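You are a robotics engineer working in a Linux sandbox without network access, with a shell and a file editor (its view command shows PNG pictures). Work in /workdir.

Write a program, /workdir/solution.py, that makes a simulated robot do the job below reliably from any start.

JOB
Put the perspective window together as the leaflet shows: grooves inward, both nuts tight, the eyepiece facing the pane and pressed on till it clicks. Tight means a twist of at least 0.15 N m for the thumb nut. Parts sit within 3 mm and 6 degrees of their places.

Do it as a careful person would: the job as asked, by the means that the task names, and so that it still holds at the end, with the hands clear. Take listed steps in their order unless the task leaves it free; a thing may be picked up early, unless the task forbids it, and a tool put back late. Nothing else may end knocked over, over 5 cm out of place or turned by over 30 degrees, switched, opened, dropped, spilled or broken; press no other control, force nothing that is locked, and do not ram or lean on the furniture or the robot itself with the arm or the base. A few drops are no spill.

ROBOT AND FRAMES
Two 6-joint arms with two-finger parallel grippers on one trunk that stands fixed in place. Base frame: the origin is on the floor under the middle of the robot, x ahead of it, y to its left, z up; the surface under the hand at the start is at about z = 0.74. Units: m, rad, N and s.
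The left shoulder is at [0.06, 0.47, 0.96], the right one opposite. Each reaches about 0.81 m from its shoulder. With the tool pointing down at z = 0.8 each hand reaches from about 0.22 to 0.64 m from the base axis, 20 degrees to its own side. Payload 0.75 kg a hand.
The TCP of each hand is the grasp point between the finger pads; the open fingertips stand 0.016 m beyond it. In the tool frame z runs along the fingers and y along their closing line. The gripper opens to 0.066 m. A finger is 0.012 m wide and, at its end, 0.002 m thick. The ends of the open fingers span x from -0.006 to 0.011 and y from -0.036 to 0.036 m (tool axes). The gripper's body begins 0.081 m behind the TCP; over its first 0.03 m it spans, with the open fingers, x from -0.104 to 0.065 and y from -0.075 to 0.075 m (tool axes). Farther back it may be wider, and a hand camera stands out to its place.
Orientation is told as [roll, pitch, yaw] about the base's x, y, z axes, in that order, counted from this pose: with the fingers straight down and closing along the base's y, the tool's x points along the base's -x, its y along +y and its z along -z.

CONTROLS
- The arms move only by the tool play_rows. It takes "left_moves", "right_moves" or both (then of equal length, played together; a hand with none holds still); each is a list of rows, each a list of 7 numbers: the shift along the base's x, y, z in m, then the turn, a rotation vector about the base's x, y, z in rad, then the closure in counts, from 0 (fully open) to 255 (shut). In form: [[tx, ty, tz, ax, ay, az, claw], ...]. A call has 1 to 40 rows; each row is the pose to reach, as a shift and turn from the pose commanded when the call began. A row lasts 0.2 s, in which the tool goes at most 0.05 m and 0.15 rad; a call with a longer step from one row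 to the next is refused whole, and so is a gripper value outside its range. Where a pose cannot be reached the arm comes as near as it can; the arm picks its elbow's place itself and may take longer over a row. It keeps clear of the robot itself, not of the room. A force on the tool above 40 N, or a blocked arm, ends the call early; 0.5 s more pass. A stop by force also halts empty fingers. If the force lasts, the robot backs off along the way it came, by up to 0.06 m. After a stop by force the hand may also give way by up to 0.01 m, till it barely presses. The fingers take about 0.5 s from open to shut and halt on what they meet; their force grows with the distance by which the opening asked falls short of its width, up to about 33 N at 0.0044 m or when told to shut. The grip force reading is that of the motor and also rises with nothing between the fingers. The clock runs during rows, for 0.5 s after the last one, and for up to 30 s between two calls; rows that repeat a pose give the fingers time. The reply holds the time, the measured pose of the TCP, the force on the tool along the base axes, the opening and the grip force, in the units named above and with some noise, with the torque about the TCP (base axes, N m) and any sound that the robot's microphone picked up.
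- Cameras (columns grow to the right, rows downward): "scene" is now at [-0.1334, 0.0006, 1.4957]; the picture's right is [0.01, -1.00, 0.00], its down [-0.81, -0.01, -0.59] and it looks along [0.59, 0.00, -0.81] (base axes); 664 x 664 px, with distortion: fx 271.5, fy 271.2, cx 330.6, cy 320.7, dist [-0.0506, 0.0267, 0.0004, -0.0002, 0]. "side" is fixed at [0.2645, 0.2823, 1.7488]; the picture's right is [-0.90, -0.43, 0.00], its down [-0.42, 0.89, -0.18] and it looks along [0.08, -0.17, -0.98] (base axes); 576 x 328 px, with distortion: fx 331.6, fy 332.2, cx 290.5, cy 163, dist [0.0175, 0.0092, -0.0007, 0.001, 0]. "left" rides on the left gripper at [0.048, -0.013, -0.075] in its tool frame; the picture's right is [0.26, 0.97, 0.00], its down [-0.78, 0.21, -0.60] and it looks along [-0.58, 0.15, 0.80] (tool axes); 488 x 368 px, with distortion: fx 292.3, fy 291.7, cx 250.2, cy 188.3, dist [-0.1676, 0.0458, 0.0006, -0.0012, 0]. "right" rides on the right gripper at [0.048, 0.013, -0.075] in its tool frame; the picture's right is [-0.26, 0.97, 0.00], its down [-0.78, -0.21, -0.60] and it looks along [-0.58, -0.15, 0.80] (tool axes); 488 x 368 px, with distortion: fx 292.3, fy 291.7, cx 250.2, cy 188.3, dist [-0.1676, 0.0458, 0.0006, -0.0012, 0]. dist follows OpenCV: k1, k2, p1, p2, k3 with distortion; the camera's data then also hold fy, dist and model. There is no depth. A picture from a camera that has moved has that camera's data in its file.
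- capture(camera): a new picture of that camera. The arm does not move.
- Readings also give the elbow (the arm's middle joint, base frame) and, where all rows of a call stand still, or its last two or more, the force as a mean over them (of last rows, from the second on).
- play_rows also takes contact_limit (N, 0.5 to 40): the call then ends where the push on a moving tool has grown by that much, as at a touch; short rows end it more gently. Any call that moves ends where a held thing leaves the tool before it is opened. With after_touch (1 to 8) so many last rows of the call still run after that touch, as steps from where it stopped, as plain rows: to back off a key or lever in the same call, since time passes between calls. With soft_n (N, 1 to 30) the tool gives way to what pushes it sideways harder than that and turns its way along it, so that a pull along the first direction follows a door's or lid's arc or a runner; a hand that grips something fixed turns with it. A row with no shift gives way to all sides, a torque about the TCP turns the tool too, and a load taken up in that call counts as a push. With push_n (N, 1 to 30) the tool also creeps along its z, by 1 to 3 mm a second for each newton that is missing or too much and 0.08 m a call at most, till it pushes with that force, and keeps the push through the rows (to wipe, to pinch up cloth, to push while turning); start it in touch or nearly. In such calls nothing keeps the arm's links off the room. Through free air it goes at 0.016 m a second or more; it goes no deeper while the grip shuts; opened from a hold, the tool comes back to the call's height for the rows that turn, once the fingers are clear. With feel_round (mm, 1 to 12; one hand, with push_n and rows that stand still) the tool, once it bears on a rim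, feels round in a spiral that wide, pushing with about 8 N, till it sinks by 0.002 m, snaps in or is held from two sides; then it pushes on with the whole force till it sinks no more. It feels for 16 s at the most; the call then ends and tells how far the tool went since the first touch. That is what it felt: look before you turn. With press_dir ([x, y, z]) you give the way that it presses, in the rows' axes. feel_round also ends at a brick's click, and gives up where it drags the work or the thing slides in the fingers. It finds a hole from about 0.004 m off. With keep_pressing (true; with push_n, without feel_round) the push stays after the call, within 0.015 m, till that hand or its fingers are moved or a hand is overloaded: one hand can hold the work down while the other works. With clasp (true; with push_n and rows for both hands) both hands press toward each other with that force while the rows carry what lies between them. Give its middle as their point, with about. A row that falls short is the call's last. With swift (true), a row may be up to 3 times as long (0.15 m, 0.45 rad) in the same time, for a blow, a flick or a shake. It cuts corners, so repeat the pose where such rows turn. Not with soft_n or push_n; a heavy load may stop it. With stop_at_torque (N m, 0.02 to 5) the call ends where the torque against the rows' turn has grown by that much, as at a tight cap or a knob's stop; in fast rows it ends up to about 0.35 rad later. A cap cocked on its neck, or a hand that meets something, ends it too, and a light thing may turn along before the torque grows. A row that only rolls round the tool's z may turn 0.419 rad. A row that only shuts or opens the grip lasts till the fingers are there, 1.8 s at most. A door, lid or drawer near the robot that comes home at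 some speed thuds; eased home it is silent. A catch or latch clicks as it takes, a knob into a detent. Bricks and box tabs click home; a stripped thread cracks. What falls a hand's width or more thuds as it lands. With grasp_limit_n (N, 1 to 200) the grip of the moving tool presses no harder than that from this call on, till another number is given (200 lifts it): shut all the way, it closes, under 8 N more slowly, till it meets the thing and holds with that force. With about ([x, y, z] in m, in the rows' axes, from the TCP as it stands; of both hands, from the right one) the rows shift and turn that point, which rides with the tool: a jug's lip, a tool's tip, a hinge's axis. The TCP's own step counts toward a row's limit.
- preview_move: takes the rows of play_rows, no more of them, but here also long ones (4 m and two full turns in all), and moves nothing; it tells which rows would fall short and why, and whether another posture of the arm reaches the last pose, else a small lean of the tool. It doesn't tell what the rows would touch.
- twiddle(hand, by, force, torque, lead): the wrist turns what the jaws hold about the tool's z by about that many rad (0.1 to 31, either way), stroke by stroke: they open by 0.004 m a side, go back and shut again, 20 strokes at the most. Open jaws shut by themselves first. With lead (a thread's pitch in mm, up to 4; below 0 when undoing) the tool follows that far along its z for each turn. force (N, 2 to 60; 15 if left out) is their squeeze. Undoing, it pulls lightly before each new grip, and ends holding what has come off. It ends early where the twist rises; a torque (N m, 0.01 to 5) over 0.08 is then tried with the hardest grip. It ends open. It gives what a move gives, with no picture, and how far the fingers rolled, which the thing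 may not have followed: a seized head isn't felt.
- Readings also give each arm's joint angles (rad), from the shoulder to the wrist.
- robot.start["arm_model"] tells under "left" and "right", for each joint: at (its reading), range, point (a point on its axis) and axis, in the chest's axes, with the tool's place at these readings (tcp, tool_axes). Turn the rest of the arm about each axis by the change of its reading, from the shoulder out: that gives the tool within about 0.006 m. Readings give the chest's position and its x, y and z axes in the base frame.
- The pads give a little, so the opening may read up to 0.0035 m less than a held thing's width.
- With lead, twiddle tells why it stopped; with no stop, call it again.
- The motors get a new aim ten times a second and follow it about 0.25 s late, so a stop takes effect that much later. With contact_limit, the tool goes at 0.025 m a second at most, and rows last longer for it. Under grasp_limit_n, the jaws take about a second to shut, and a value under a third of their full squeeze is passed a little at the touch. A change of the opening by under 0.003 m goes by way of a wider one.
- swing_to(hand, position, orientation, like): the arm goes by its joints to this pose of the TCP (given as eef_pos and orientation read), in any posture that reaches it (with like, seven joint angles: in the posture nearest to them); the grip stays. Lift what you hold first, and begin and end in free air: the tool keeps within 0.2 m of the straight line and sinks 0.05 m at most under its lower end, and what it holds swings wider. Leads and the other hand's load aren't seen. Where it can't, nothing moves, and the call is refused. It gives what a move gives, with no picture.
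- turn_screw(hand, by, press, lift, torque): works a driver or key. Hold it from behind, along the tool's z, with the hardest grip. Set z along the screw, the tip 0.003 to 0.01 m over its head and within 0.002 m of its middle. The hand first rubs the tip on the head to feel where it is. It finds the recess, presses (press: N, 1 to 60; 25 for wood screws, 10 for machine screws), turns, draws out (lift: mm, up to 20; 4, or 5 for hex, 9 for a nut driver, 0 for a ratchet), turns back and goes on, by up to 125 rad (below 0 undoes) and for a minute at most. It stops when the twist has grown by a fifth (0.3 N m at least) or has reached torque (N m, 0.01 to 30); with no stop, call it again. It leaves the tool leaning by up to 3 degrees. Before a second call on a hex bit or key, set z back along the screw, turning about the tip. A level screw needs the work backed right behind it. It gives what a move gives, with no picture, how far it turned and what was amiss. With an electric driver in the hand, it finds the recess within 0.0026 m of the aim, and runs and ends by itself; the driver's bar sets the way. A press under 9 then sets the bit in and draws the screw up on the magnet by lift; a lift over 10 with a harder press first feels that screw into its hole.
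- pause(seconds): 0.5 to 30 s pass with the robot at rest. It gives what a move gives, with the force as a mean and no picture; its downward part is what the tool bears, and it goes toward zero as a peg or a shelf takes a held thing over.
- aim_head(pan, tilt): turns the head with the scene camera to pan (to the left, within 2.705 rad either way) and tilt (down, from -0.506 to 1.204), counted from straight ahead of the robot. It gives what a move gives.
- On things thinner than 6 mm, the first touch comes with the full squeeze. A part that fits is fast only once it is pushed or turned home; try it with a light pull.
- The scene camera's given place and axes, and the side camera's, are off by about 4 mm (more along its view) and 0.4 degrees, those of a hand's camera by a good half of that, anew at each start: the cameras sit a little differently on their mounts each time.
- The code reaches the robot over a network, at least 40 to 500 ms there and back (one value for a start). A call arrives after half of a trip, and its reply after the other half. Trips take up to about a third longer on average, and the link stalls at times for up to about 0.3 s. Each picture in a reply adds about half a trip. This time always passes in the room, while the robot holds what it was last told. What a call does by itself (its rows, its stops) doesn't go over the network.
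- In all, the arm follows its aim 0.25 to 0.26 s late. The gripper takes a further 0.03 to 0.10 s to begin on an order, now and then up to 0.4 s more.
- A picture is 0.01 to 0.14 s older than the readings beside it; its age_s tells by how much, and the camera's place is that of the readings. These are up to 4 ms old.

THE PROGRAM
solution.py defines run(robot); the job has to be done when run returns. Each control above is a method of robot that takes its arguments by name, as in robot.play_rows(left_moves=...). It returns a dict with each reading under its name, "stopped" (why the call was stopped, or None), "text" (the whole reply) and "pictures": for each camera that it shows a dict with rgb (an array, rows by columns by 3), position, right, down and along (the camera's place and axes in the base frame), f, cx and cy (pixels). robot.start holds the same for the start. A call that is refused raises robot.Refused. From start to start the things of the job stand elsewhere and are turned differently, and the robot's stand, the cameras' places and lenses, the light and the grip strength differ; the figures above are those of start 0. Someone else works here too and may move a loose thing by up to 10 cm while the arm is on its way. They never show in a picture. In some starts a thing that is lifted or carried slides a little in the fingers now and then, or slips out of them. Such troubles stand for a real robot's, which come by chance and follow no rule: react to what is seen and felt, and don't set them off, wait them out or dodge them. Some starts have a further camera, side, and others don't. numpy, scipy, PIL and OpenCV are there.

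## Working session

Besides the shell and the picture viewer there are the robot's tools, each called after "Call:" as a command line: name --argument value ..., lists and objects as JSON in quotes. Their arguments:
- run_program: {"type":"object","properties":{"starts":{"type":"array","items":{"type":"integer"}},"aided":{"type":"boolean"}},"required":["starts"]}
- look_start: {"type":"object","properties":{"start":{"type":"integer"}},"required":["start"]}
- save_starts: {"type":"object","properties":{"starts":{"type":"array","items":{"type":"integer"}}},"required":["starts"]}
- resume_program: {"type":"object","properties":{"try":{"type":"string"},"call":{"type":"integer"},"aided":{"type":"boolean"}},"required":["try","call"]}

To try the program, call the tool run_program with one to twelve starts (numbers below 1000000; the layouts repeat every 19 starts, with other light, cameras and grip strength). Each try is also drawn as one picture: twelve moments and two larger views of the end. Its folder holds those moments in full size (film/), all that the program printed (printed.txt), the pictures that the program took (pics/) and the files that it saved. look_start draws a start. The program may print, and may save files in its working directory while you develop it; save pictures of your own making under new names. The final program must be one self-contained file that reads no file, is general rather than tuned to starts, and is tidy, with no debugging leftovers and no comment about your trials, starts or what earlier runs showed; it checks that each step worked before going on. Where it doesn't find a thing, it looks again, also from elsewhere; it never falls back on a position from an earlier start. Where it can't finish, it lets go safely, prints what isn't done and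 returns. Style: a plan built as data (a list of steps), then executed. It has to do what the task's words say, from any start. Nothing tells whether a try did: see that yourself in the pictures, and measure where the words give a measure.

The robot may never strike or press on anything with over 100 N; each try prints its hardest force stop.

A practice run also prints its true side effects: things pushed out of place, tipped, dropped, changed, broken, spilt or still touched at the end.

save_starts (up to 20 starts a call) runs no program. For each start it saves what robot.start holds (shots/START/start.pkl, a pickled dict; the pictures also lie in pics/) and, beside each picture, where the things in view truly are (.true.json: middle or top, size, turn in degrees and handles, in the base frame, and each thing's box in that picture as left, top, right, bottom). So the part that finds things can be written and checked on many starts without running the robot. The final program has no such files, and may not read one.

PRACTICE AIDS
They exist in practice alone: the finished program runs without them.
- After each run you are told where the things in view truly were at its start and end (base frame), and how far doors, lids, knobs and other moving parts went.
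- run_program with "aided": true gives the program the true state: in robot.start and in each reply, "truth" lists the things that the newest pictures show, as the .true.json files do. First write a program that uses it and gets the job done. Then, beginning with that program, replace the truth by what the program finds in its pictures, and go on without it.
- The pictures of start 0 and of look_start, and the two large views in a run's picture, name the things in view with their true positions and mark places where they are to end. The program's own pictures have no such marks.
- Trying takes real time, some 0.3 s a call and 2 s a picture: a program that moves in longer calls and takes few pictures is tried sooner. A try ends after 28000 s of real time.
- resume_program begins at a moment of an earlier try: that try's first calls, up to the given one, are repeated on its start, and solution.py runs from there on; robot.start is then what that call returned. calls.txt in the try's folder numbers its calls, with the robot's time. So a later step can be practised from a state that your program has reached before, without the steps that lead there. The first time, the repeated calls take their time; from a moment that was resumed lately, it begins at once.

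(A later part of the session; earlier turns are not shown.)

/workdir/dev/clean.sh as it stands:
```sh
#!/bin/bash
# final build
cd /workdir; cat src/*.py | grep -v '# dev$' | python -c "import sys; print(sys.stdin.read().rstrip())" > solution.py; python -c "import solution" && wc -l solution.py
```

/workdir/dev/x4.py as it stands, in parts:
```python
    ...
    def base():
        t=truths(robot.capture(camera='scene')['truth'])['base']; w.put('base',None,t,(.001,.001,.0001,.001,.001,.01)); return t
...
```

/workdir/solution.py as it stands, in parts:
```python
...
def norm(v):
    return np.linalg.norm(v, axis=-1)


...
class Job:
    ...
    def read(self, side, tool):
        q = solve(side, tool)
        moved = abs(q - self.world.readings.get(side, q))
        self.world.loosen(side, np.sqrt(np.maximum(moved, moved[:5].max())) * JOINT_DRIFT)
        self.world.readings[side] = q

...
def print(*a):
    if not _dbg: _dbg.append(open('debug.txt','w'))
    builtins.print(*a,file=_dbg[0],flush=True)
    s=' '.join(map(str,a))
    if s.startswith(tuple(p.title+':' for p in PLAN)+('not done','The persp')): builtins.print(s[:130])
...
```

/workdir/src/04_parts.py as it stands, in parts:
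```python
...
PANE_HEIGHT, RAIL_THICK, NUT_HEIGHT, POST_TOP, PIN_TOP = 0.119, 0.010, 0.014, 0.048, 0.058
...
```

View /tmp/m.png

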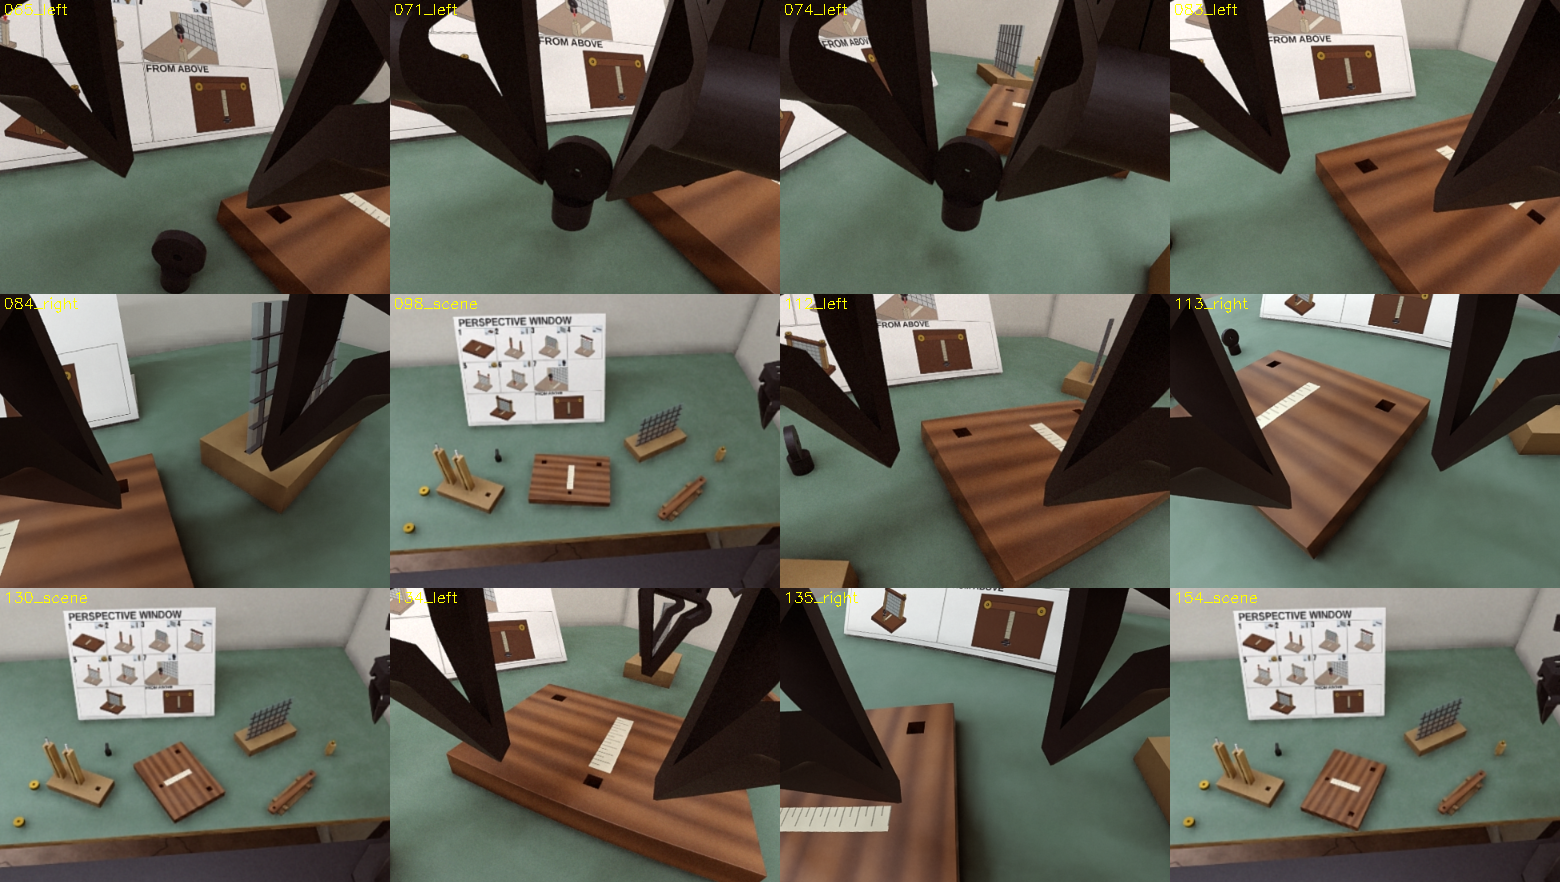

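```bash
cd /workdir && cat src/01_geometry.py src/08_search.py; sed -n 1,12p src/04_parts.py; awk 'length>130{print FILENAME": "FNR": "length}' src/*.py | grep -v xx | while IFS=: read f n l; do sed -n "${n// /}p" $f | grep -q '# dev$' || echo "$f $n $l"; done
```

```text
"""Puts the perspective window together.

Every picture is matched against edge models of the parts. One Kalman filter holds the
poses of the parts together with each arm's joint offsets and camera mount, so the hands
are steered by where they truly are and not by where they are read.
"""
import functools
import itertools
from collections import Counter
from dataclasses import dataclass

import cv2
import numpy as np
from scipy.spatial import ConvexHull
from scipy.spatial.distance import cdist
from scipy.spatial.transform import Rotation

TABLE = 0.74
SIDES = ('left', 'right')
MATE = {'left': 'right', 'right': 'left'}
UP = np.array([0.0, 0.0, 1.0])
FINGERS_DOWN = np.diag([-1.0, 1.0, -1.0])


class Trouble(Exception):
    """A step did not work out."""


# ---------------------------------------------------------------- poses

def rot(vector):
    return cv2.Rodrigues(np.array(vector, float))[0]


def rotvec(matrix):
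    return Rotation.from_matrix(matrix[:3, :3]).as_rotvec()


def pose(place=(0, 0, 0), axes=None):
    m = np.eye(4)
    m[:3, 3] = place
    if axes is not None:
        m[:3, :3] = axes
    return m


def spin(axis, angle):
    i, j = (axis + 1) % 3, (axis + 2) % 3
    m = np.zeros(np.shape(angle) + (3, 3))
    m[..., axis, axis] = 1
    m[..., i, i] = m[..., j, j] = np.cos(angle)
    m[..., j, i] = np.sin(angle)
    m[..., i, j] = -np.sin(angle)
    return m


def flat(x, y, z, yaw=0.0):
    """An upright pose, or a stack of them."""
    x, y, yaw = np.broadcast_arrays(x, y, yaw)
    m = np.zeros(x.shape + (4, 4))
    m[..., :3, :3], m[..., 0, 3], m[..., 1, 3], m[..., 2, 3], m[..., 3, 3] = spin(2, yaw), x, y, z, 1
    return m


def turned(count, period=2 * np.pi):
    return flat(0, 0, 0, np.arange(count) * period / count)


def inv(m):
    return pose(-m[:3, :3].T @ m[:3, 3], m[:3, :3].T)


def apply(m, points):
    return np.asarray(points) @ m[:3, :3].T + m[:3, 3]


def apply_each(poses, points):
    return points @ poses[..., :3, :3].swapaxes(-1, -2) + poses[..., None, :3, 3]


def nudge(six):
    return pose(six[:3], rot(six[3:]))


def between(a, b):
    """Shift and turn that lead from pose a to pose b, in the axes of a."""
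    m = inv(a) @ b
    return np.r_[m[:3, 3], rotvec(m)]


def blend(a, b, share):
    return a @ nudge(between(a, b) * share)


def raised(m, height):
    return pose((0, 0, height)) @ m


def adjoint(m):
    axes, out = m[:3, :3], np.zeros((6, 6))
    out[:3, :3] = out[3:, 3:] = axes
    out[:3, 3:] = np.cross(m[:3, 3], axes.T).T
    return out


def yaw_of(m):
    return np.arctan2(m[..., 1, 0], m[..., 0, 0])


def bearing(way):
    return np.arctan2(way[..., 1], way[..., 0])


def wrap(angle, period=2 * np.pi):
    return (angle + period / 2) % period - period / 2


def norm(v):
    return np.linalg.norm(v, axis=-1)


def grid(*ranges):
    return np.stack(np.meshgrid(*(np.arange(*r) for r in ranges)), -1).reshape(-1, len(ranges))


def tool_axes(yaw, lean=0.0):
    """Fingers down, leaning by `lean` toward the direction `yaw` and closing across it."""
    return spin(2, yaw) @ spin(1, -lean) @ FINGERS_DOWN


# ---------------------------------------------------------------- finding things by their colours

# Log red and blue against green, and log brightness, all counted from the table's.
PALETTE = {'table': [(0, 0, 0.15), (0, 0, -0.15), (0.04, 0, -0.35), (0.08, -0.02, -0.55)],
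           'pale': [(0.25, -0.16, 0), (0.36, -0.2, 0.2), (0.4, -0.27, -0.05), (0.45, -0.35, -0.35),
                    (0.47, -0.52, -0.55), (0.55, -0.6, -0.9)],
           'red': [(0.52, -0.2, -0.1), (0.58, -0.25, -0.35), (0.66, -0.3, -0.65), (0.75, -0.35, -1.0)],
           'brass': [(0.13, -0.15, 0.45), (0.12, -0.35, 0.55), (0.27, -0.6, 0.3), (0.28, -0.65, -0.2), (0.38, -0.9, 0),
                     (0.45, -1.1, -0.5), (0.5, -1.0, -0.9)],
           'dark': [(0.2, 0.05, -0.85), (0.35, 0.08, -1.1), (0.3, 0.08, -1.5), (0.5, 0.05, -1.6)],
           'glass': [(0.1, 0.1, -0.05), (0.17, 0.1, -0.35), (0.28, 0.05, -0.3)],
           'white': [(0.16, 0.1, 0.7), (0.18, 0.08, 0.4)]}
MATERIAL = {'base': 'red', 'rail': 'red', 'nut': 'brass', 'eyepiece': 'dark', 'pane': 'glass'}
REGION = ((0.12, 0.9), (-0.75, 0.75))


def inset(outline, points):
    """How far points lie inside an outline of half planes."""
    return -(points[..., :2] @ outline[:, :2].T + outline[:, 2]).max(-1)


class Chart:
    """A picture sorted into materials. What is accounted for gets covered up."""

    def __init__(self, view, eye):
        self.view, self.back = view, inv(eye)
        logs = np.log(cv2.GaussianBlur(view.rgb.astype(np.float32), (0, 0), 0.6) + 8)
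        tones = np.dstack([logs[..., 0] - logs[..., 1], logs[..., 2] - logs[..., 1], logs.mean(2)])
        self.open = np.pad(np.ones(np.subtract(tones.shape[:2], 2), np.uint8), 1)
        at = self.at(grid((0.3, 0.7, 0.006), (-0.55, 0.55, 0.006), (TABLE, 1)))
        samples = tones[at][self.open[at] > 0]
        samples = samples[(samples[:, 0] < -0.06) & (samples[:, 2] > 4)]
        self.reliable = len(samples) > 100
        scale = np.float32([1 / 0.055, 1 / 0.1, 1 / 0.25])
        tones = (tones - (np.median(samples, 0) if self.reliable else 0)) * scale
        apart = [np.min([cv2.transform((tones - np.float32(shade) * scale) ** 2, np.ones((1, 3))) for shade in shades], 0)
                 for shades in PALETTE.values()]
        nearest = np.argmin(apart + [np.full_like(apart[0], 12)], 0)
        self.shows = {material: nearest == k for k, material in enumerate(PALETTE)}
        top = cv2.findNonZero(cv2.morphologyEx(self.shows['table'].astype(np.uint8), cv2.MORPH_OPEN, np.ones((7, 7))))
        if top is not None:
            self.open *= cv2.fillConvexPoly(np.zeros_like(self.open), cv2.convexHull(top), 1)

    def at(self, points):
        uv = np.clip(self.view.pixels(apply(self.back, points)) + 0.5, 0, self.view.size - 1).astype(int)
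        return uv[..., 1], uv[..., 0]

    def cover(self, points, margin):
        """Covers the convex hull of some points."""
        points = apply(self.back, points)
        points = points[points[:, 2] > 0.005]
        if len(points) > 2:
            hull = cv2.convexHull(np.clip(self.view.pixels(points), -3000, 3000).round().astype(np.int32))
            cv2.fillConvexPoly(self.open, hull, 0)
            cv2.polylines(self.open, [hull], True, 0, 1 + int(2 * margin * self.view.focal[0] / points[:, 2].mean()))

    def patch(self, material, within=None):
        """The convex hull of the largest patch of a material, as if it lay in the table's plane."""
        points = grid((*REGION[0], 0.004), (*REGION[1], 0.004), (TABLE, 1))
        shown = self.shows[material][self.at(points)] & (within is None or inset(within, points) > 0.02)
        shown = shown.reshape(len(set(points[:, 1])), -1).astype(np.uint8)
        count, patches, stats, _ = cv2.connectedComponentsWithStats(cv2.morphologyEx(shown, cv2.MORPH_OPEN, np.ones((3, 3))))
        if count < 2:
            raise Trouble('nothing %s is in sight' % material)
        return ConvexHull(points[patches.ravel() == 1 + stats[1:, cv2.CC_STAT_AREA].argmax(), :2])

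    def leaflet(self, table):
        """The leaflet stands on the long near side of the white patch."""
        hull = self.patch('white', table)
        corners = hull.points[hull.vertices]
        sides = np.roll(corners, -1, 0) - corners
        along = sides[np.argmax(-sides[:, 1] - 2 * abs(sides[:, 0]))]
        local = corners @ spin(2, bearing(along))[:2, :2]
        foot = local[local[:, 1] < local[:, 1].min() + 0.03]
        return flat(0, 0, TABLE, bearing(along)) @ pose(((foot[:, 0].min() + foot[:, 0].max()) / 2, foot[:, 1].min(), 0))

    def bare(self, points):
        """Of the points in plain sight, the share that shows the bare table."""
        at = self.at(points)
        return np.sum(self.open[at] * self.shows['table'][at]) / max(self.open[at].sum(), len(points) / 2)

    def gain(self, things):
        right = np.any([self.shows[MATERIAL.get(t.kind, 'pale')] for t in things], 0)
        return np.select([right, self.shows['table']], [1, -1], -0.2).astype(np.float32) * self.open

    def search(self, group, table):
        """Poses on the table in which a group of (thing, pose) shows its colours, with their scores, the best first."""
        probes = [(self.gain([t for t, _ in group]), apply(group[0][1], group[0][0].core))]
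        probes += [(self.gain([t]), apply(m, t.core[:40])) for t, m in group[1:]]
        core = probes[0][1]
        size = norm(core[:, :2]).max()
        ring = Shape.spokes(2, 16) * (size + 0.006 + core[:, 2].max() / 2) + core.mean(0)

        def score(poses):
            fill = np.hstack([gain[self.at(apply_each(poses, points))] for gain, points in probes]).mean(1)
            around = self.at(apply_each(poses, ring))
            return fill - np.mean(probes[0][0][around] > 0, 1) - np.clip(0.5 - self.shows['table'][around].mean(1), 0, 1)

        step, swing = (0.004, 1.57) if size < SMALL else (0.009, 0.2)
        places = grid((*REGION[0], step), (*REGION[1], step), (TABLE, 1))
        places = places[inset(table, places) > -0.012]
        near = sum(np.sum(gain[self.at(places[:, None] + points[:10] * (0.5, 0.5, 1))] > 0, 1) for gain, points in probes)
        places = places[np.argsort(-near)[:300]]
        poses = flat(places[:, :1], places[:, 1:2], TABLE, np.arange(0, 6.25, swing)).reshape(-1, 4, 4)
        scores, found = score(poses), []
        x, y, yaw = grid(*[(-1, 1.1, 1 / 3)] * 3).T
        while len(found) < 4 and scores.max() > max([0.1] + [s - 0.3 for _, s in found]):
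            best = poses[scores.argmax()]
            scores[(norm(poses[:, :2, 3] - best[:2, 3]) < 0.02 + size / 3) & (size * abs(wrap(yaw_of(poses) - yaw_of(best))) < 0.06)] = -1
            fine = score(best @ flat(x * step, y * step, 0, yaw * min(swing, 0.2)))
            top = fine > fine.max() - 0.03
            found.append((best @ flat(x[top].mean() * step, y[top].mean() * step, 0, yaw[top].mean() * min(swing, 0.2)), fine.max()))
        return found


BASE_TOP, MORTISE_X, MORTISE_Y, SIGHT_Y = 0.022, 0.076, 0.048, -0.052
TENON, UPRIGHT_TOP, STUD_TOP, STUD_X = 0.014, 0.134, 0.155, -0.003
STUD_SPREAD = MORTISE_X - STUD_X
PANE_HEIGHT, RAIL_THICK, NUT_HEIGHT, POST_TOP, PIN_TOP = 0.119, 0.010, 0.014, 0.048, 0.058


def base_shape():
    s = Shape().box(span(0.105), span(0.078), (0, BASE_TOP))
    s.rect(span(0.008), span(0.040), BASE_TOP + 0.0002, dark=-1)
    s.rect(span(0.00525), span(0.00525, SIGHT_Y), BASE_TOP, 0.0015, 1)
    for x in span(MORTISE_X):
        s.rect(span(0.00675, x), span(0.00675, MORTISE_Y), BASE_TOP, 0.0015, 1)
src/03_shape.py  110  134
src/04_parts.py  20  134
src/04_parts.py  75  131
src/04_parts.py  77  136
src/06_world.py  148  131
src/08_search.py  109  138
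src/08_search.py  112  133
src/09_job.py  130  132
src/12_layout.py  111  139
src/12_layout.py  248  136
```

```bash
cd /workdir && dev/clean.sh && python - <<'E'
import ast,re,collections
s=open('solution.py').read(); t=ast.parse(s)
names=collections.Counter(re.findall(r'[A-Za-z_][A-Za-z_0-9]*',s))
defs=set()
for n in ast.walk(t):
    if isinstance(n,(ast.FunctionDef,ast.ClassDef)): defs.add(n.name)
    if isinstance(n,ast.Name) and isinstance(n.ctx,ast.Store): defs.add(n.id)
    if isinstance(n,ast.Attribute) and isinstance(n.ctx,ast.Store): defs.add(n.attr)
    if isinstance(n,ast.alias): defs.add(n.asname or n.name)
print([d for d in defs if names[d]==1])
print([l for l in s.split('\n') if 'print(' in l or 'open(' in l])
E
python -m pyflakes solution.py 2>&1 | head; sed -n 13,113p src/04_parts.py
```

```text
2285 solution.py
['PIN_TOP']
['def footprint(world, name):', '        some, points = np.isfinite(costs), footprint(world, thing.name)', '    others = np.vstack([*avoid, *(footprint(job.world, t.name) for t in strangers(job) if t.name != name)])', "        print('%s: %s' % (step.title, trouble))", "        print('The perspective window is put together.')", "    print('Not done: %s.' % '; '.join(step.title for step in pending(job)))", "        print('The hands are not clear: %s' % trouble)"]
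python3.13: No module named pyflakes
    return s


def upright_shape():
    """The groove is in the face toward +x."""
    s = Shape().block(span(0.01), span(0.01), (TENON, UPRIGHT_TOP)).box(span(0.0065), span(0.0065), (0, TENON), 0.002)
    s.rect(span(0.01), span(0.01), TENON, 0.002)
    top = ((0.01, 0.004), (0.01, 0.01), (-0.01, 0.01), (-0.01, -0.01), (0.01, -0.01), (0.01, -0.004), (0.003, -0.004), (0.003, 0.004))
    s.loop([(x, y, UPRIGHT_TOP) for x, y in top], 0.0015)
    for sign in (1, -1):
        s.line((0.01, sign * 0.0023, TENON), (0.01, sign * 0.0023, UPRIGHT_TOP - 0.008), darker=(0, -sign, 0))
        for x in span(0.01):
            s.line((x, sign * 0.01, TENON), (x, sign * 0.01, UPRIGHT_TOP))
    return s.rod((STUD_X, 0, UPRIGHT_TOP), 0.0029, STUD_TOP - UPRIGHT_TOP, count=10, rims=(1,))


def pane_shape():
    s = Shape(0.006).box(span(0.0725), span(0.002), (0, PANE_HEIGHT))
    for k in range(-3, 4):
        s.bar((0.02 * k, 0, 0.001), (0.02 * k, 0, PANE_HEIGHT - 0.001), (0.0006, 0.0021, 0))
    for z in PANE_HEIGHT / 2 + 0.02 * np.arange(-2, 3):
        s.bar((-0.07, 0, z), (0.07, 0, z), (0, 0.0021, 0.0006))
    return s


def rail_shape():
    s = Shape().box(span(0.092), span(0.01), (0, RAIL_THICK), 0.0025)
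    for x in span(MORTISE_X - STUD_X):
        s.ring((x, 0, RAIL_THICK), 0.00375, count=14, dark=1)
    return s


def rest_shape():
    s = Shape().box(span(0.07), span(0.022), (0, 0.004))
    for x in span(0.05):
        s.box(span(0.005, x), span(0.022), (0.004, 0.014))
    return s


def post_shape():
    s = Shape(0.0015).box(span(0.008), span(0.008), (TENON, POST_TOP)).box(span(0.005), span(0.005), (0, TENON))
    return s.rod((0, 0, POST_TOP), 0.004, 0.009, count=16)


def eyepiece_shape():
    """The disc faces along y."""
    return Shape().rod((0, 0, 0), 0.009, 0.013, count=30).rod((0, -0.003, 0.026), 0.014, 0.006, axis=1, count=44)


def nut_shape():
    s = Shape().rod((0, 0, 0.004), 0.0125, NUT_HEIGHT - 0.004, count=44).block(span(0.006), span(0.006), (0, 0.004))
    return s.ring((0, 0, NUT_HEIGHT), 0.003, count=14, dark=1)


def leaflet_shape():
    """A board that leans back from its foot toward +y."""
    s = Shape()
    for k in range(9):
        s.block(span(0.21), (0.015 * k, 0.015 * k + 0.02), (0.03 * k, 0.03 * k + 0.03))
    return s


SHAPES = {'leaflet': leaflet_shape(), 'base': base_shape(), 'upright': upright_shape(), 'pane': pane_shape(), 'rail': rail_shape(),
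          'nut': nut_shape(), 'post': post_shape(), 'eyepiece': eyepiece_shape(), 'rail rest': rest_shape(),
          'upright holder': Shape().box(span(0.08), span(0.04), (0, 0.022)).rect(span(0.00675, 0.055), span(0.00675), 0.022, 0.0015, 1),
          'pane holder': Shape().box(span(0.085), span(0.04), (0, 0.026))}


def finger_shape(sign):
    s = Shape()
    for sections in ((((-0.0055, 0.0075), (0, 0.003), 0.0165), ((-0.021, 0.02), (0.003, 0.024), -0.036)),
                     (((-0.02, 0.023), (0.004, 0.028), -0.034), ((-0.024, 0.027), (0.007, 0.031), -0.043),
                      ((-0.024, 0.021), (0.003, 0.031), -0.072))):
        s.hull([(x, sign * y, z) for xs, ys, z in sections for x in xs for y in ys])
    return s


FINGERS = {sign: finger_shape(sign) for sign in (1, -1)}
PALM = (Shape().block(span(0.024), span(0.079), (-0.098, -0.072)).block((-0.11, -0.02), span(0.032), (-0.14, -0.088))
        .block(span(0.03), span(0.03), (-0.23, -0.098)).block((0.02, 0.06), span(0.026), (-0.096, -0.074)))
TRUNK = Shape().block((-0.3, 0.182), span(0.6), (0.78, 0.832))
for middle in span(0.47):
    TRUNK.block(span(0.085, 0.06), span(0.085, middle), (0.832, 0.93))


def hand_shapes(width, whole):
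    """What of a hand can cover things in a picture, with poses in the tool's frame."""
    return [(shape, pose((0, sign * width / 2, 0))) for sign, shape in FINGERS.items()] + [(PALM, np.eye(4))] * whole


def hand_balls(width):
    """Balls that fill a hand: rows of centre and radius in the tool's frame."""
    balls = [(x, y, -0.085, 0.017) for x in span(0.012) for y in np.linspace(-0.066, 0.066, 7)]
    balls += [(0.048, y, -0.085, 0.015) for y in span(0.013)] + [(-0.082, y, -0.11, 0.028) for y in span(0.012)]
    balls += [(-0.045, 0, -0.122, 0.03), (0, 0, -0.122, 0.032), (0, 0, -0.16, 0.036)]
    for z, half, thick in ((0.015, 0.007, 0.003), (0.007, 0.007, 0.006), (-0.002, 0.008, 0.009), (-0.014, 0.01, 0.014),
                           (-0.028, 0.013, 0.022), (-0.043, 0.014, 0.03), (-0.06, 0.011, 0.03)):
        balls += [(x, y, z, thick / 2) for x in span(half, 0.002) for y in span((width + thick) / 2)]
    return np.array(balls)
```

```bash
cd /workdir && python - <<'E'
from dev.ed import sub
sub('04','PANE_HEIGHT, RAIL_THICK, NUT_HEIGHT, POST_TOP, PIN_TOP = 0.119, 0.010, 0.014, 0.048, 0.058','PANE_HEIGHT, RAIL_THICK, NUT_HEIGHT, POST_TOP = 0.119, 0.010, 0.014, 0.048')
E
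dev/clean.sh
```

```text
2285 solution.py
```

Call:
run_program --starts '[212,213,214,215,216,217,218,219,220,221,222,223]'

```text
start 212: the program ran to its end; ended at 1303 s after 564 calls; force stops 0; side effects: none; picture: runs/050_start212/film.png
truly, at the start (base frame, m): window base middle [0.444, 0.099, 0.751], turned -83.0 degrees; grooved upright middle [0.505, 0.446, 0.825], turned 176.0 degrees; grooved upright middle [0.501, 0.391, 0.825], turned 176.0 degrees; grid pane middle [0.614, -0.251, 0.805], turned -94.0 degrees; top rail middle [0.487, -0.264, 0.759], turned -119.0 degrees; sight post middle [0.655, 0.352, 0.769], turned 84.0 degrees; thumb nut middle [0.529, 0.506, 0.747], turned 53.0 degrees; thumb nut middle [0.591, 0.153, 0.747], turned -68.0 degrees; eyepiece middle [0.436, -0.131, 0.76], turned -25.0 degrees; upright holder middle [0.501, 0.391, 0.751], turned -94.0 degrees; rail rest middle [0.487, -0.264, 0.747], turned -119.0 degrees; leaflet middle [0.81, 0.106, 0.873], turned -98.0 degrees
truly, at the end (base frame, m): window base middle [0.425, 0.06, 0.751], turned 86.0 degrees; grooved upright middle [0.372, -0.013, 0.825], turned 84.0 degrees; grooved upright middle [0.383, 0.139, 0.825], turned -97.0 degrees; grid pane middle [0.377, 0.063, 0.821], turned -94.0 degrees; top rail middle [0.377, 0.063, 0.887], turned -94.0 degrees; sight post middle [0.477, 0.056, 0.777], turned 86.0 degrees; thumb nut middle [0.372, -0.016, 0.899], turned -69.0 degrees; thumb nut middle [0.383, 0.142, 0.899], turned -168.0 degrees; eyepiece middle [0.477, 0.056, 0.816], turned -94.0 degrees; upright holder middle [0.499, 0.391, 0.751], turned -94.0 degrees; rail rest middle [0.487, -0.264, 0.747], turned -119.0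 degrees
The perspective window is put together.

start 213: the program ran to its end; ended at 1239 s after 522 calls; force stops 0; side effects: none; picture: runs/050_start213/film.png
truly, at the start (base frame, m): window base middle [0.521, -0.043, 0.751], turned 123.0 degrees; grooved upright middle [0.482, 0.25, 0.825], turned -179.0 degrees; grooved upright middle [0.483, 0.195, 0.825], turned -179.0 degrees; grid pane middle [0.553, -0.363, 0.805], turned -110.0 degrees; top rail middle [0.42, -0.324, 0.759], turned -89.0 degrees; sight post middle [0.362, 0.016, 0.769], turned 120.0 degrees; thumb nut middle [0.403, 0.32, 0.747], turned 72.0 degrees; thumb nut middle [0.345, 0.069, 0.747], turned 84.0 degrees; eyepiece middle [0.314, -0.136, 0.76], turned -67.0 degrees; rail rest middle [0.42, -0.324, 0.747], turned -89.0 degrees; pane holder middle [0.553, -0.363, 0.753], turned -110.0 degrees; upright holder middle [0.483, 0.195, 0.751], turned -89.0 degrees; leaflet middle [0.807, -0.085, 0.873], turned -85.0 degrees
truly, at the end (base frame, m): window base middle [0.407, -0.049, 0.751], turned 90.0 degrees; grooved upright middle [0.359, 0.027, 0.825], turned -93.0 degrees; grooved upright middle [0.358, -0.125, 0.825], turned 87.0 degrees; grid pane middle [0.359, -0.049, 0.821], turned -90.0 degrees; top rail middle [0.358, -0.049, 0.887], turned -90.0 degrees; sight post middle [0.459, -0.05, 0.777], turned 90.0 degrees; thumb nut middle [0.36, 0.03, 0.899], turned -17.0 degrees; thumb nut middle [0.358, -0.128, 0.899], turned 173.0 degrees; eyepiece middle [0.459, -0.05, 0.816], turned 90.0 degrees; rail rest middle [0.42, -0.324, 0.747], turned -89.0 degrees; pane holder middle [0.552, -0.362, 0.753], turned -110.0 degrees; upright holder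 middle [0.483, 0.195, 0.751], turned -88.0 degrees
The perspective window is put together.

start 214: the program ran to its end; ended at 1345 s after 496 calls; force stops 0; side effects: none; picture: runs/050_start214/film.png
truly, at the start (base frame, m): window base middle [0.459, 0.129, 0.751], turned -16.0 degrees; grooved upright middle [0.317, 0.446, 0.825], turned -177.0 degrees; grooved upright middle [0.32, 0.392, 0.825], turned -177.0 degrees; grid pane middle [0.538, -0.213, 0.805], turned -121.0 degrees; top rail middle [0.33, -0.199, 0.759], turned -111.0 degrees; sight post middle [0.505, 0.444, 0.769], turned -124.0 degrees; thumb nut middle [0.498, 0.54, 0.747], turned -36.0 degrees; thumb nut middle [0.29, 0.142, 0.747], turned 176.0 degrees; eyepiece middle [0.422, -0.111, 0.76], turned 82.0 degrees; upright holder middle [0.32, 0.392, 0.751], turned -87.0 degrees; rail rest middle [0.33, -0.199, 0.747], turned -111.0 degrees; pane holder middle [0.538, -0.213, 0.753], turned -121.0 degrees
truly, at the end (base frame, m): window base middle [0.384, 0.043, 0.751], turned 37.0 degrees; grooved upright middle [0.294, 0.036, 0.825], turned 34.0 degrees; grooved upright middle [0.416, 0.127, 0.825], turned -146.0 degrees; grid pane middle [0.355, 0.081, 0.821], turned -143.0 degrees; top rail middle [0.354, 0.082, 0.887], turned 37.0 degrees; sight post middle [0.415, 0.001, 0.777], turned -143.0 degrees; thumb nut middle [0.291, 0.034, 0.899], turned 152.0 degrees; thumb nut middle [0.418, 0.129, 0.899], turned 168.0 degrees; eyepiece middle [0.415, 0.001, 0.816], turned 37.0 degrees; upright holder middle [0.319, 0.392, 0.751], turned -87.0 degrees; rail rest middle [0.33, -0.199, 0.747], turned -111.0 degrees; pane holder middle [0.536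, -0.215, 0.753], turned -121.0 degrees
The perspective window is put together.

start 215: the program ran to its end; ended at 1060 s after 457 calls; force stops 0; side effects: none; picture: runs/050_start215/film.png
truly, at the start (base frame, m): window base middle [0.4, -0.013, 0.751], turned 96.0 degrees; grooved upright middle [0.426, 0.348, 0.825], turned -173.0 degrees; grooved upright middle [0.432, 0.293, 0.825], turned -173.0 degrees; grid pane middle [0.447, -0.311, 0.805], turned -101.0 degrees; top rail middle [0.304, -0.343, 0.759], turned -113.0 degrees; sight post middle [0.627, 0.153, 0.769], turned -174.0 degrees; thumb nut middle [0.495, 0.161, 0.747], turned 35.0 degrees; thumb nut middle [0.27, 0.072, 0.747], turned 73.0 degrees; eyepiece middle [0.549, -0.05, 0.76], turned 53.0 degrees; pane holder middle [0.447, -0.311, 0.753], turned -101.0 degrees; rail rest middle [0.304, -0.343, 0.747], turned -113.0 degrees; upright holder middle [0.432, 0.293, 0.751], turned -83.0 degrees; leaflet middle [0.732, -0.103, 0.873], turned -99.0 degrees
truly, at the end (base frame, m): window base middle [0.398, -0.008, 0.751], turned 94.0 degrees; grooved upright middle [0.344, 0.064, 0.825], turned -89.0 degrees; grooved upright middle [0.356, -0.087, 0.825], turned 92.0 degrees; grid pane middle [0.35, -0.012, 0.821], turned -85.0 degrees; top rail middle [0.35, -0.012, 0.887], turned -85.0 degrees; sight post middle [0.45, -0.004, 0.777], turned 94.0 degrees; thumb nut middle [0.356, -0.09, 0.899], turned 6.0 degrees; thumb nut middle [0.344, 0.067, 0.899], turned 21.0 degrees; eyepiece middle [0.45, -0.004, 0.816], turned 95.0 degrees; rail rest middle [0.304, -0.343, 0.747], turned -113.0 degrees; pane holder middle [0.447, -0.311, 0.753], turned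 -101.0 degrees; upright holder middle [0.432, 0.293, 0.751], turned -83.0 degrees
The perspective window is put together.

start 216: the program ran to its end; ended at 1378 s after 563 calls; force stops 0; side effects: none; picture: runs/050_start216/film.png
truly, at the start (base frame, m): window base middle [0.447, 0.043, 0.751], turned 48.0 degrees; grooved upright middle [0.401, 0.422, 0.825], turned -169.0 degrees; grooved upright middle [0.412, 0.368, 0.825], turned -169.0 degrees; grid pane middle [0.511, -0.237, 0.805], turned -85.0 degrees; top rail middle [0.343, -0.322, 0.759], turned -72.0 degrees; sight post middle [0.292, 0.041, 0.769], turned 129.0 degrees; thumb nut middle [0.501, 0.227, 0.747], turned -86.0 degrees; thumb nut middle [0.546, 0.304, 0.747], turned -70.0 degrees; eyepiece middle [0.615, 0.102, 0.76], turned 125.0 degrees; upright holder middle [0.412, 0.368, 0.751], turned -79.0 degrees; rail rest middle [0.343, -0.322, 0.747], turned -72.0 degrees; pane holder middle [0.511, -0.237, 0.753], turned -85.0 degrees
truly, at the end (base frame, m): window base middle [0.409, 0.098, 0.751], turned 97.0 degrees; grooved upright middle [0.371, 0.016, 0.825], turned 95.0 degrees; grooved upright middle [0.351, 0.167, 0.825], turned -85.0 degrees; grid pane middle [0.361, 0.091, 0.821], turned 98.0 degrees; top rail middle [0.361, 0.091, 0.887], turned -82.0 degrees; sight post middle [0.46, 0.105, 0.777], turned -173.0 degrees; thumb nut middle [0.351, 0.17, 0.899], turned -161.0 degrees; thumb nut middle [0.371, 0.013, 0.899], turned -160.0 degrees; eyepiece middle [0.46, 0.105, 0.816], turned 97.0 degrees; upright holder middle [0.41, 0.368, 0.751], turned -78.0 degrees; rail rest middle [0.343, -0.322, 0.747], turned -72.0 degrees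; pane holder middle [0.51, -0.237, 0.753], turned -85.0 degrees
The perspective window is put together.

start 217: the program ran to its end; ended at 1290 s after 532 calls; force stops 0; side effects: none; picture: runs/050_start217/film.png
truly, at the start (base frame, m): window base middle [0.488, 0.001, 0.751], turned -170.0 degrees; grooved upright middle [0.516, 0.338, 0.825], turned -146.0 degrees; grooved upright middle [0.546, 0.292, 0.825], turned -146.0 degrees; grid pane middle [0.448, -0.337, 0.805], turned -55.0 degrees; top rail middle [0.281, -0.2, 0.759], turned -91.0 degrees; sight post middle [0.3, 0.097, 0.769], turned -70.0 degrees; thumb nut middle [0.338, 0.5, 0.747], turned 14.0 degrees; thumb nut middle [0.432, 0.134, 0.747], turned 133.0 degrees; eyepiece middle [0.499, -0.175, 0.76], turned -48.0 degrees; rail rest middle [0.281, -0.2, 0.747], turned -91.0 degrees; upright holder middle [0.546, 0.292, 0.751], turned -56.0 degrees; pane holder middle [0.448, -0.337, 0.753], turned -55.0 degrees
truly, at the end (base frame, m): window base middle [0.369, 0.044, 0.751], turned 74.0 degrees; grooved upright middle [0.302, -0.015, 0.825], turned 72.0 degrees; grooved upright middle [0.343, 0.131, 0.825], turned -109.0 degrees; grid pane middle [0.323, 0.057, 0.821], turned 74.0 degrees; top rail middle [0.323, 0.058, 0.887], turned 75.0 degrees; sight post middle [0.419, 0.03, 0.777], turned -16.0 degrees; thumb nut middle [0.344, 0.133, 0.899], turned -127.0 degrees; thumb nut middle [0.301, -0.018, 0.899], turned 45.0 degrees; eyepiece middle [0.419, 0.03, 0.816], turned 75.0 degrees; pane holder middle [0.446, -0.338, 0.753], turned -55.0 degrees; rail rest middle [0.281, -0.2, 0.747], turned -91.0 degrees; upright holder middle [0.546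, 0.293, 0.751], turned -56.0 degrees
The perspective window is put together.

start 218: the program ran to its end; ended at 1543 s after 681 calls; force stops 0; side effects: none; picture: runs/050_start218/film.png
truly, at the start (base frame, m): window base middle [0.489, -0.027, 0.751], turned -79.0 degrees; grooved upright middle [0.534, 0.387, 0.825], turned 172.0 degrees; grooved upright middle [0.526, 0.332, 0.825], turned 172.0 degrees; grid pane middle [0.465, -0.303, 0.805], turned -85.0 degrees; top rail middle [0.344, -0.288, 0.759], turned -70.0 degrees; sight post middle [0.348, 0.462, 0.769], turned -31.0 degrees; thumb nut middle [0.43, 0.366, 0.747], turned -68.0 degrees; thumb nut middle [0.333, 0.131, 0.747], turned 13.0 degrees; eyepiece middle [0.585, -0.229, 0.76], turned 115.0 degrees; upright holder middle [0.526, 0.332, 0.751], turned -98.0 degrees; rail rest middle [0.344, -0.288, 0.747], turned -70.0 degrees; pane holder middle [0.465, -0.303, 0.753], turned -85.0 degrees; leaflet middle [0.732, -0.04, 0.873], turned -90.0 degrees
truly, at the end (base frame, m): window base middle [0.359, 0.024, 0.751], turned -92.0 degrees; grooved upright middle [0.405, -0.053, 0.825], turned 86.0 degrees; grooved upright middle [0.409, 0.099, 0.825], turned -94.0 degrees; grid pane middle [0.407, 0.023, 0.821], turned 89.0 degrees; top rail middle [0.407, 0.023, 0.887], turned 88.0 degrees; sight post middle [0.307, 0.026, 0.777], turned 178.0 degrees; thumb nut middle [0.404, -0.056, 0.899], turned 88.0 degrees; thumb nut middle [0.409, 0.102, 0.899], turned -3.0 degrees; eyepiece middle [0.307, 0.026, 0.816], turned -92.0 degrees; rail rest middle [0.344, -0.288, 0.747], turned -70.0 degrees; pane holder middle [0.464, -0.303, 0.753], turned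 -85.0 degrees; upright holder middle [0.525, 0.333, 0.751], turned -98.0 degrees
start the first nut: the nut 2 is not where it was
The perspective window is put together.

start 219: the program ran to its end; ended at 1611 s after 699 calls; force stops 0; side effects: none; picture: runs/050_start219/film.png
truly, at the start (base frame, m): window base middle [0.499, -0.076, 0.751], turned -89.0 degrees; grooved upright middle [0.463, 0.264, 0.825], turned 153.0 degrees; grooved upright middle [0.438, 0.215, 0.825], turned 153.0 degrees; grid pane middle [0.576, -0.312, 0.805], turned -66.0 degrees; top rail middle [0.365, -0.338, 0.759], turned -52.0 degrees; sight post middle [0.323, -0.102, 0.769], turned 48.0 degrees; thumb nut middle [0.334, 0.36, 0.747], turned 107.0 degrees; thumb nut middle [0.446, 0.34, 0.747], turned 35.0 degrees; eyepiece middle [0.545, 0.08, 0.76], turned 47.0 degrees; upright holder middle [0.438, 0.215, 0.751], turned -117.0 degrees; rail rest middle [0.365, -0.338, 0.747], turned -52.0 degrees; pane holder middle [0.576, -0.312, 0.753], turned -66.0 degrees
truly, at the end (base frame, m): window base middle [0.428, 0.001, 0.751], turned 26.0 degrees; grooved upright middle [0.339, 0.011, 0.825], turned 23.0 degrees; grooved upright middle [0.475, 0.078, 0.825], turned -157.0 degrees; grid pane middle [0.406, 0.044, 0.821], turned 27.0 degrees; top rail middle [0.407, 0.044, 0.887], turned -153.0 degrees; sight post middle [0.451, -0.045, 0.777], turned 26.0 degrees; thumb nut middle [0.478, 0.079, 0.899], turned -53.0 degrees; thumb nut middle [0.336, 0.01, 0.899], turned -76.0 degrees; eyepiece middle [0.451, -0.045, 0.816], turned 26.0 degrees; rail rest middle [0.365, -0.338, 0.747], turned -52.0 degrees; upright holder middle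 [0.437, 0.216, 0.751], turned -117.0 degrees; pane holder middle [0.575, -0.313, 0.753], turned -65.0 degrees
slide the pane down the grooves: the pane cannot be held over its place
The perspective window is put together.

start 220: the program ran to its end; ended at 1235 s after 502 calls; force stops 0; side effects: none; picture: runs/050_start220/film.png
truly, at the start (base frame, m): window base middle [0.446, -0.016, 0.751], turned -179.0 degrees; grooved upright middle [0.358, 0.271, 0.825], turned -167.0 degrees; grooved upright middle [0.37, 0.217, 0.825], turned -167.0 degrees; grid pane middle [0.43, -0.39, 0.805], turned -110.0 degrees; top rail middle [0.318, -0.346, 0.759], turned -97.0 degrees; sight post middle [0.627, 0.277, 0.769], turned -163.0 degrees; thumb nut middle [0.47, 0.321, 0.747], turned 121.0 degrees; thumb nut middle [0.51, 0.141, 0.747], turned -28.0 degrees; eyepiece middle [0.507, -0.146, 0.76], turned 90.0 degrees; upright holder middle [0.37, 0.217, 0.751], turned -77.0 degrees; rail rest middle [0.318, -0.346, 0.747], turned -97.0 degrees; pane holder middle [0.43, -0.39, 0.753], turned -110.0 degrees
truly, at the end (base frame, m): window base middle [0.352, -0.017, 0.751], turned 89.0 degrees; grooved upright middle [0.305, 0.06, 0.826], turned -94.0 degrees; grooved upright middle [0.302, -0.092, 0.826], turned 87.0 degrees; grid pane middle [0.304, -0.016, 0.821], turned -91.0 degrees; top rail middle [0.304, -0.016, 0.887], turned -90.0 degrees; sight post middle [0.404, -0.018, 0.777], turned 179.0 degrees; thumb nut middle [0.305, 0.063, 0.899], turned 26.0 degrees; thumb nut middle [0.302, -0.095, 0.899], turned -104.0 degrees; eyepiece middle [0.404, -0.018, 0.816], turned 89.0 degrees; rail rest middle [0.318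, -0.346, 0.747], turned -97.0 degrees; pane holder middle [0.429, -0.389, 0.753], turned -110.0 degrees; upright holder middle [0.37, 0.218, 0.751], turned -78.0 degrees
The perspective window is put together.

start 221: the program ran to its end; ended at 1382 s after 583 calls; force stops 0; side effects: none; picture: runs/050_start221/film.png
truly, at the start (base frame, m): window base middle [0.526, -0.01, 0.751], turned -179.0 degrees; grooved upright middle [0.309, 0.298, 0.825], turned -143.0 degrees; grooved upright middle [0.342, 0.254, 0.825], turned -143.0 degrees; grid pane middle [0.465, -0.352, 0.805], turned -63.0 degrees; top rail middle [0.334, -0.323, 0.759], turned -90.0 degrees; sight post middle [0.459, -0.132, 0.769], turned -90.0 degrees; thumb nut middle [0.351, 0.014, 0.747], turned 52.0 degrees; thumb nut middle [0.469, 0.332, 0.747], turned -21.0 degrees; eyepiece middle [0.281, -0.242, 0.76], turned -165.0 degrees; rail rest middle [0.334, -0.323, 0.747], turned -90.0 degrees; pane holder middle [0.465, -0.352, 0.753], turned -63.0 degrees; upright holder middle [0.342, 0.254, 0.751], turned -53.0 degrees; leaflet middle [0.761, -0.098, 0.873], turned -85.0 degrees
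truly, at the end (base frame, m): window base middle [0.349, -0.04, 0.751], turned 85.0 degrees; grooved upright middle [0.308, 0.039, 0.826], turned -98.0 degrees; grooved upright middle [0.294, -0.111, 0.826], turned 83.0 degrees; grid pane middle [0.301, -0.036, 0.822], turned 85.0 degrees; top rail middle [0.301, -0.036, 0.887], turned -95.0 degrees; sight post middle [0.4, -0.045, 0.777], turned -96.0 degrees; thumb nut middle [0.294, -0.114, 0.899], turned -4.0 degrees; thumb nut middle [0.308, 0.042, 0.899], turned -125.0 degrees; eyepiece middle [0.4, -0.045, 0.816], turned -95.0 degrees; rail rest middle [0.334, -0.323, 0.747], turned -90.0 degrees; pane holder middle [0.464, -0.352, 0.753], turned -63.0 degrees; upright holder middle [0.341, 0.254, 0.751], turned -53.0 degrees
The perspective window is put together.

start 222: the program ran to its end; ended at 1196 s after 498 calls; force stops 0; side effects: none; picture: runs/050_start222/film.png
truly, at the start (base frame, m): window base middle [0.515, -0.078, 0.751], turned -90.0 degrees; grooved upright middle [0.552, 0.35, 0.825], turned -170.0 degrees; grooved upright middle [0.561, 0.296, 0.825], turned -170.0 degrees; grid pane middle [0.5, -0.296, 0.805], turned -85.0 degrees; top rail middle [0.332, -0.261, 0.759], turned -97.0 degrees; sight post middle [0.381, 0.149, 0.769], turned -14.0 degrees; thumb nut middle [0.441, 0.173, 0.747], turned -57.0 degrees; thumb nut middle [0.52, 0.146, 0.747], turned -81.0 degrees; eyepiece middle [0.31, 0.202, 0.76], turned 23.0 degrees; upright holder middle [0.561, 0.296, 0.751], turned -80.0 degrees; rail rest middle [0.332, -0.261, 0.747], turned -97.0 degrees; pane holder middle [0.5, -0.296, 0.753], turned -85.0 degrees
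truly, at the end (base frame, m): window base middle [0.375, 0.0, 0.751], turned -96.0 degrees; grooved upright middle [0.414, -0.081, 0.826], turned 81.0 degrees; grooved upright middle [0.431, 0.07, 0.826], turned -99.0 degrees; grid pane middle [0.423, -0.005, 0.822], turned 84.0 degrees; top rail middle [0.423, -0.006, 0.887], turned 83.0 degrees; sight post middle [0.323, 0.005, 0.777], turned 174.0 degrees; thumb nut middle [0.431, 0.073, 0.899], turned -84.0 degrees; thumb nut middle [0.414, -0.083, 0.899], turned -119.0 degrees; eyepiece middle [0.323, 0.005, 0.816], turned -96.0 degrees; rail rest middle [0.332, -0.261, 0.747], turned -97.0 degrees; pane holder middle [0.499, -0.296, 0.753], turned -85.0 degrees; upright holder middle [0.561, 0.296, 0.751], turned -80.0 degrees
The perspective window is put together.

start 223: the program ran to its end; ended at 1333 s after 556 calls; force stops 0; side effects: none; picture: runs/050_start223/film.png
truly, at the start (base frame, m): window base middle [0.466, -0.087, 0.751], turned 68.0 degrees; grooved upright middle [0.512, 0.353, 0.825], turned -155.0 degrees; grooved upright middle [0.535, 0.303, 0.825], turned -155.0 degrees; grid pane middle [0.463, -0.387, 0.805], turned -98.0 degrees; top rail middle [0.343, -0.384, 0.759], turned -63.0 degrees; sight post middle [0.46, 0.143, 0.769], turned -1.0 degrees; thumb nut middle [0.354, 0.133, 0.747], turned 145.0 degrees; thumb nut middle [0.502, 0.161, 0.747], turned -121.0 degrees; eyepiece middle [0.269, -0.096, 0.76], turned -126.0 degrees; rail rest middle [0.343, -0.384, 0.747], turned -63.0 degrees; upright holder middle [0.535, 0.303, 0.751], turned -65.0 degrees; pane holder middle [0.463, -0.387, 0.753], turned -98.0 degrees; leaflet middle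 [0.732, 0.028, 0.873], turned -92.0 degrees
truly, at the end (base frame, m): window base middle [0.346, -0.011, 0.751], turned 91.0 degrees; grooved upright middle [0.296, 0.064, 0.825], turned -91.0 degrees; grooved upright middle [0.3, -0.088, 0.825], turned 89.0 degrees; grid pane middle [0.297, -0.012, 0.821], turned -88.0 degrees; top rail middle [0.297, -0.012, 0.887], turned 91.0 degrees; sight post middle [0.398, -0.01, 0.777], turned 1.0 degrees; thumb nut middle [0.3, -0.091, 0.899], turned 171.0 degrees; thumb nut middle [0.296, 0.067, 0.899], turned 150.0 degrees; eyepiece middle [0.398, -0.01, 0.816], turned -89.0 degrees; rail rest middle [0.343, -0.384, 0.747], turned -63.0 degrees; pane holder middle [0.462, -0.387, 0.753], turned -98.0 degrees; upright holder middle [0.535, 0.303, 0.751], turned -65.0 degrees
start the second nut: the nut 2 is not where it was
The perspective window is put together.
```

```bash
cd /workdir && cmp solution.py runs/050_start212/solution.py && echo same && cp -r src bak/src_050 && cp solution.py bak/solution_050.py
cat > dev/ends.py <<'E'
# rows: start base(x y yaw) up up pane rail post nut nut eye, each x y z yaw
import sys,numpy as np
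SE={'u':[(-.076,.048,.8255,0,360),(.076,.048,.8255,180,360)],'p':[(0,.048,.8215,0,180)],'r':[(0,.048,.887,0,180)],'s':[(0,-.052,.777,0,90)],'n':[(-.079,.048,.899,0,1e-9),(.079,.048,.899,0,1e-9)],'e':[(0,-.052,.816,0,180)]}
for l in sys.stdin:
    v=np.array(l.split(),float); n,(bx,by,b),P=int(v[0]),v[1:4],v[4:].reshape(8,4); c,s=np.cos(np.radians(b)),np.sin(np.radians(b)); worst=[0,0]
    for k,(x,y,z,a) in zip('uuprsnne',P):
        loc=np.array([c*(x-bx)+s*(y-by),-s*(x-bx)+c*(y-by),z])
        seat=min(SE[k],key=lambda t:np.linalg.norm(loc-t[:3])); per=seat[4]
        worst=np.maximum(worst,[1000*np.linalg.norm(loc-seat[:3]),abs((a-b-seat[3]+per/2)%per-per/2)])
    print(n,'worst mm %.1f deg %.0f'%tuple(worst))
E
python dev/ends.py <<'E'
212 .425 .06 86  .372 -.013 .825 84 .383 .139 .825 -97 .377 .063 .821 -94 .377 .063 .887 -94 .477 .056 .777 86 .372 -.016 .899 0 .383 .142 .899 0 .477 .056 .816 -94
213 .407 -.049 90 .359 .027 .825 -93 .358 -.125 .825 87 .359 -.049 .821 -90 .358 -.049 .887 -90 .459 -.05 .777 90 .36 .03 .899 0 .358 -.128 .899 0 .459 -.05 .816 90
214 .384 .043 37 .294 .036 .825 34 .416 .127 .825 -146 .355 .081 .821 -143 .354 .082 .887 37 .415 .001 .777 -143 .291 .034 .899 0 .418 .129 .899 0 .415 .001 .816 37
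215 .398 -.008 94 .344 .064 .825 -89 .356 -.087 .825 92 .35 -.012 .821 -85 .35 -.012 .887 -85 .45 -.004 .777 94 .356 -.09 .899 0 .344 .067 .899 0 .45 -.004 .816 95
216 .409 .098 97 .371 .016 .825 95 .351 .167 .825 -85 .361 .091 .821 98 .361 .091 .887 -82 .46 .105 .777 -173 .351 .17 .899 0 .371 .013 .899 0 .46 .105 .816 97
217 .369 .044 74 .302 -.015 .825 72 .343 .131 .825 -109 .323 .057 .821 74 .323 .058 .887 75 .419 .03 .777 -16 .344 .133 .899 0 .301 -.018 .899 0 .419 .03 .816 75
218 .359 .024 -92 .405 -.053 .825 86 .409 .099 .825 -94 .407 .023 .821 89 .407 .023 .887 88 .307 .026 .777 178 .404 -.056 .899 0 .409 .102 .899 0 .307 .026 .816 -92
219 .428 .001 26 .339 .011 .825 23 .475 .078 .825 -157 .406 .044 .821 27 .407 .044 .887 -153 .451 -.045 .777 26 .478 .079 .899 0 .336 .01 .899 0 .451 -.045 .816 26
220 .352 -.017 89 .305 .06 .826 -94 .302 -.092 .826 87 .304 -.016 .821 -91 .304 -.016 .887 -90 .404 -.018 .777 179 .305 .063 .899 0 .302 -.095 .899 0 .404 -.018 .816 89
221 .349 -.04 85 .308 .039 .826 -98 .294 -.111 .826 83 .301 -.036 .822 85 .301 -.036 .887 -95 .4 -.045 .777 -96 .294 -.114 .899 0 .308 .042 .899 0 .4 -.045 .816 -95
222 .375 0 -96 .414 -.081 .826 81 .431 .07 .826 -99 .423 -.005 .822 84 .423 -.006 .887 83 .323 .005 .777 174 .431 .073 .899 0 .414 -.083 .899 0 .323 .005 .816 -96
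223 .346 -.011 91 .296 .064 .825 -91 .3 -.088 .825 89 .297 -.012 .821 -88 .297 -.012 .887 91 .398 -.01 .777 1 .3 -.091 .899 0 .296 .067 .899 0 .398 -.01 .816 -89
E
python - <<'E'
import cv2,glob,numpy as np
ims=[]
for s in range(212,224):
    im=cv2.imread(sorted(glob.glob(f'/workdir/runs/050_start{s}/film/*.png'))[-1]); h,w=im.shape[:2]
    im=cv2.resize(im[int(.17*h):int(.68*h),int(.15*w):int(.85*w)],(480,350),interpolation=cv2.INTER_CUBIC); cv2.putText(im,str(s),(4,16),0,.6,(0,255,255),2); ims.append(im)
cv2.imwrite('/tmp/m.png',np.vstack([np.hstack(ims[i:i+4]) for i in (0,4,8)]))
E
```

```text
same
212 worst mm 0.8 deg 3
213 worst mm 1.1 deg 3
214 worst mm 1.3 deg 3
215 worst mm 1.1 deg 3
216 worst mm 1.3 deg 2
217 worst mm 1.2 deg 3
218 worst mm 1.1 deg 2
219 worst mm 1.1 deg 3
220 worst mm 0.9 deg 3
221 worst mm 1.0 deg 3
222 worst mm 1.0 deg 3
223 worst mm 1.1 deg 2
```

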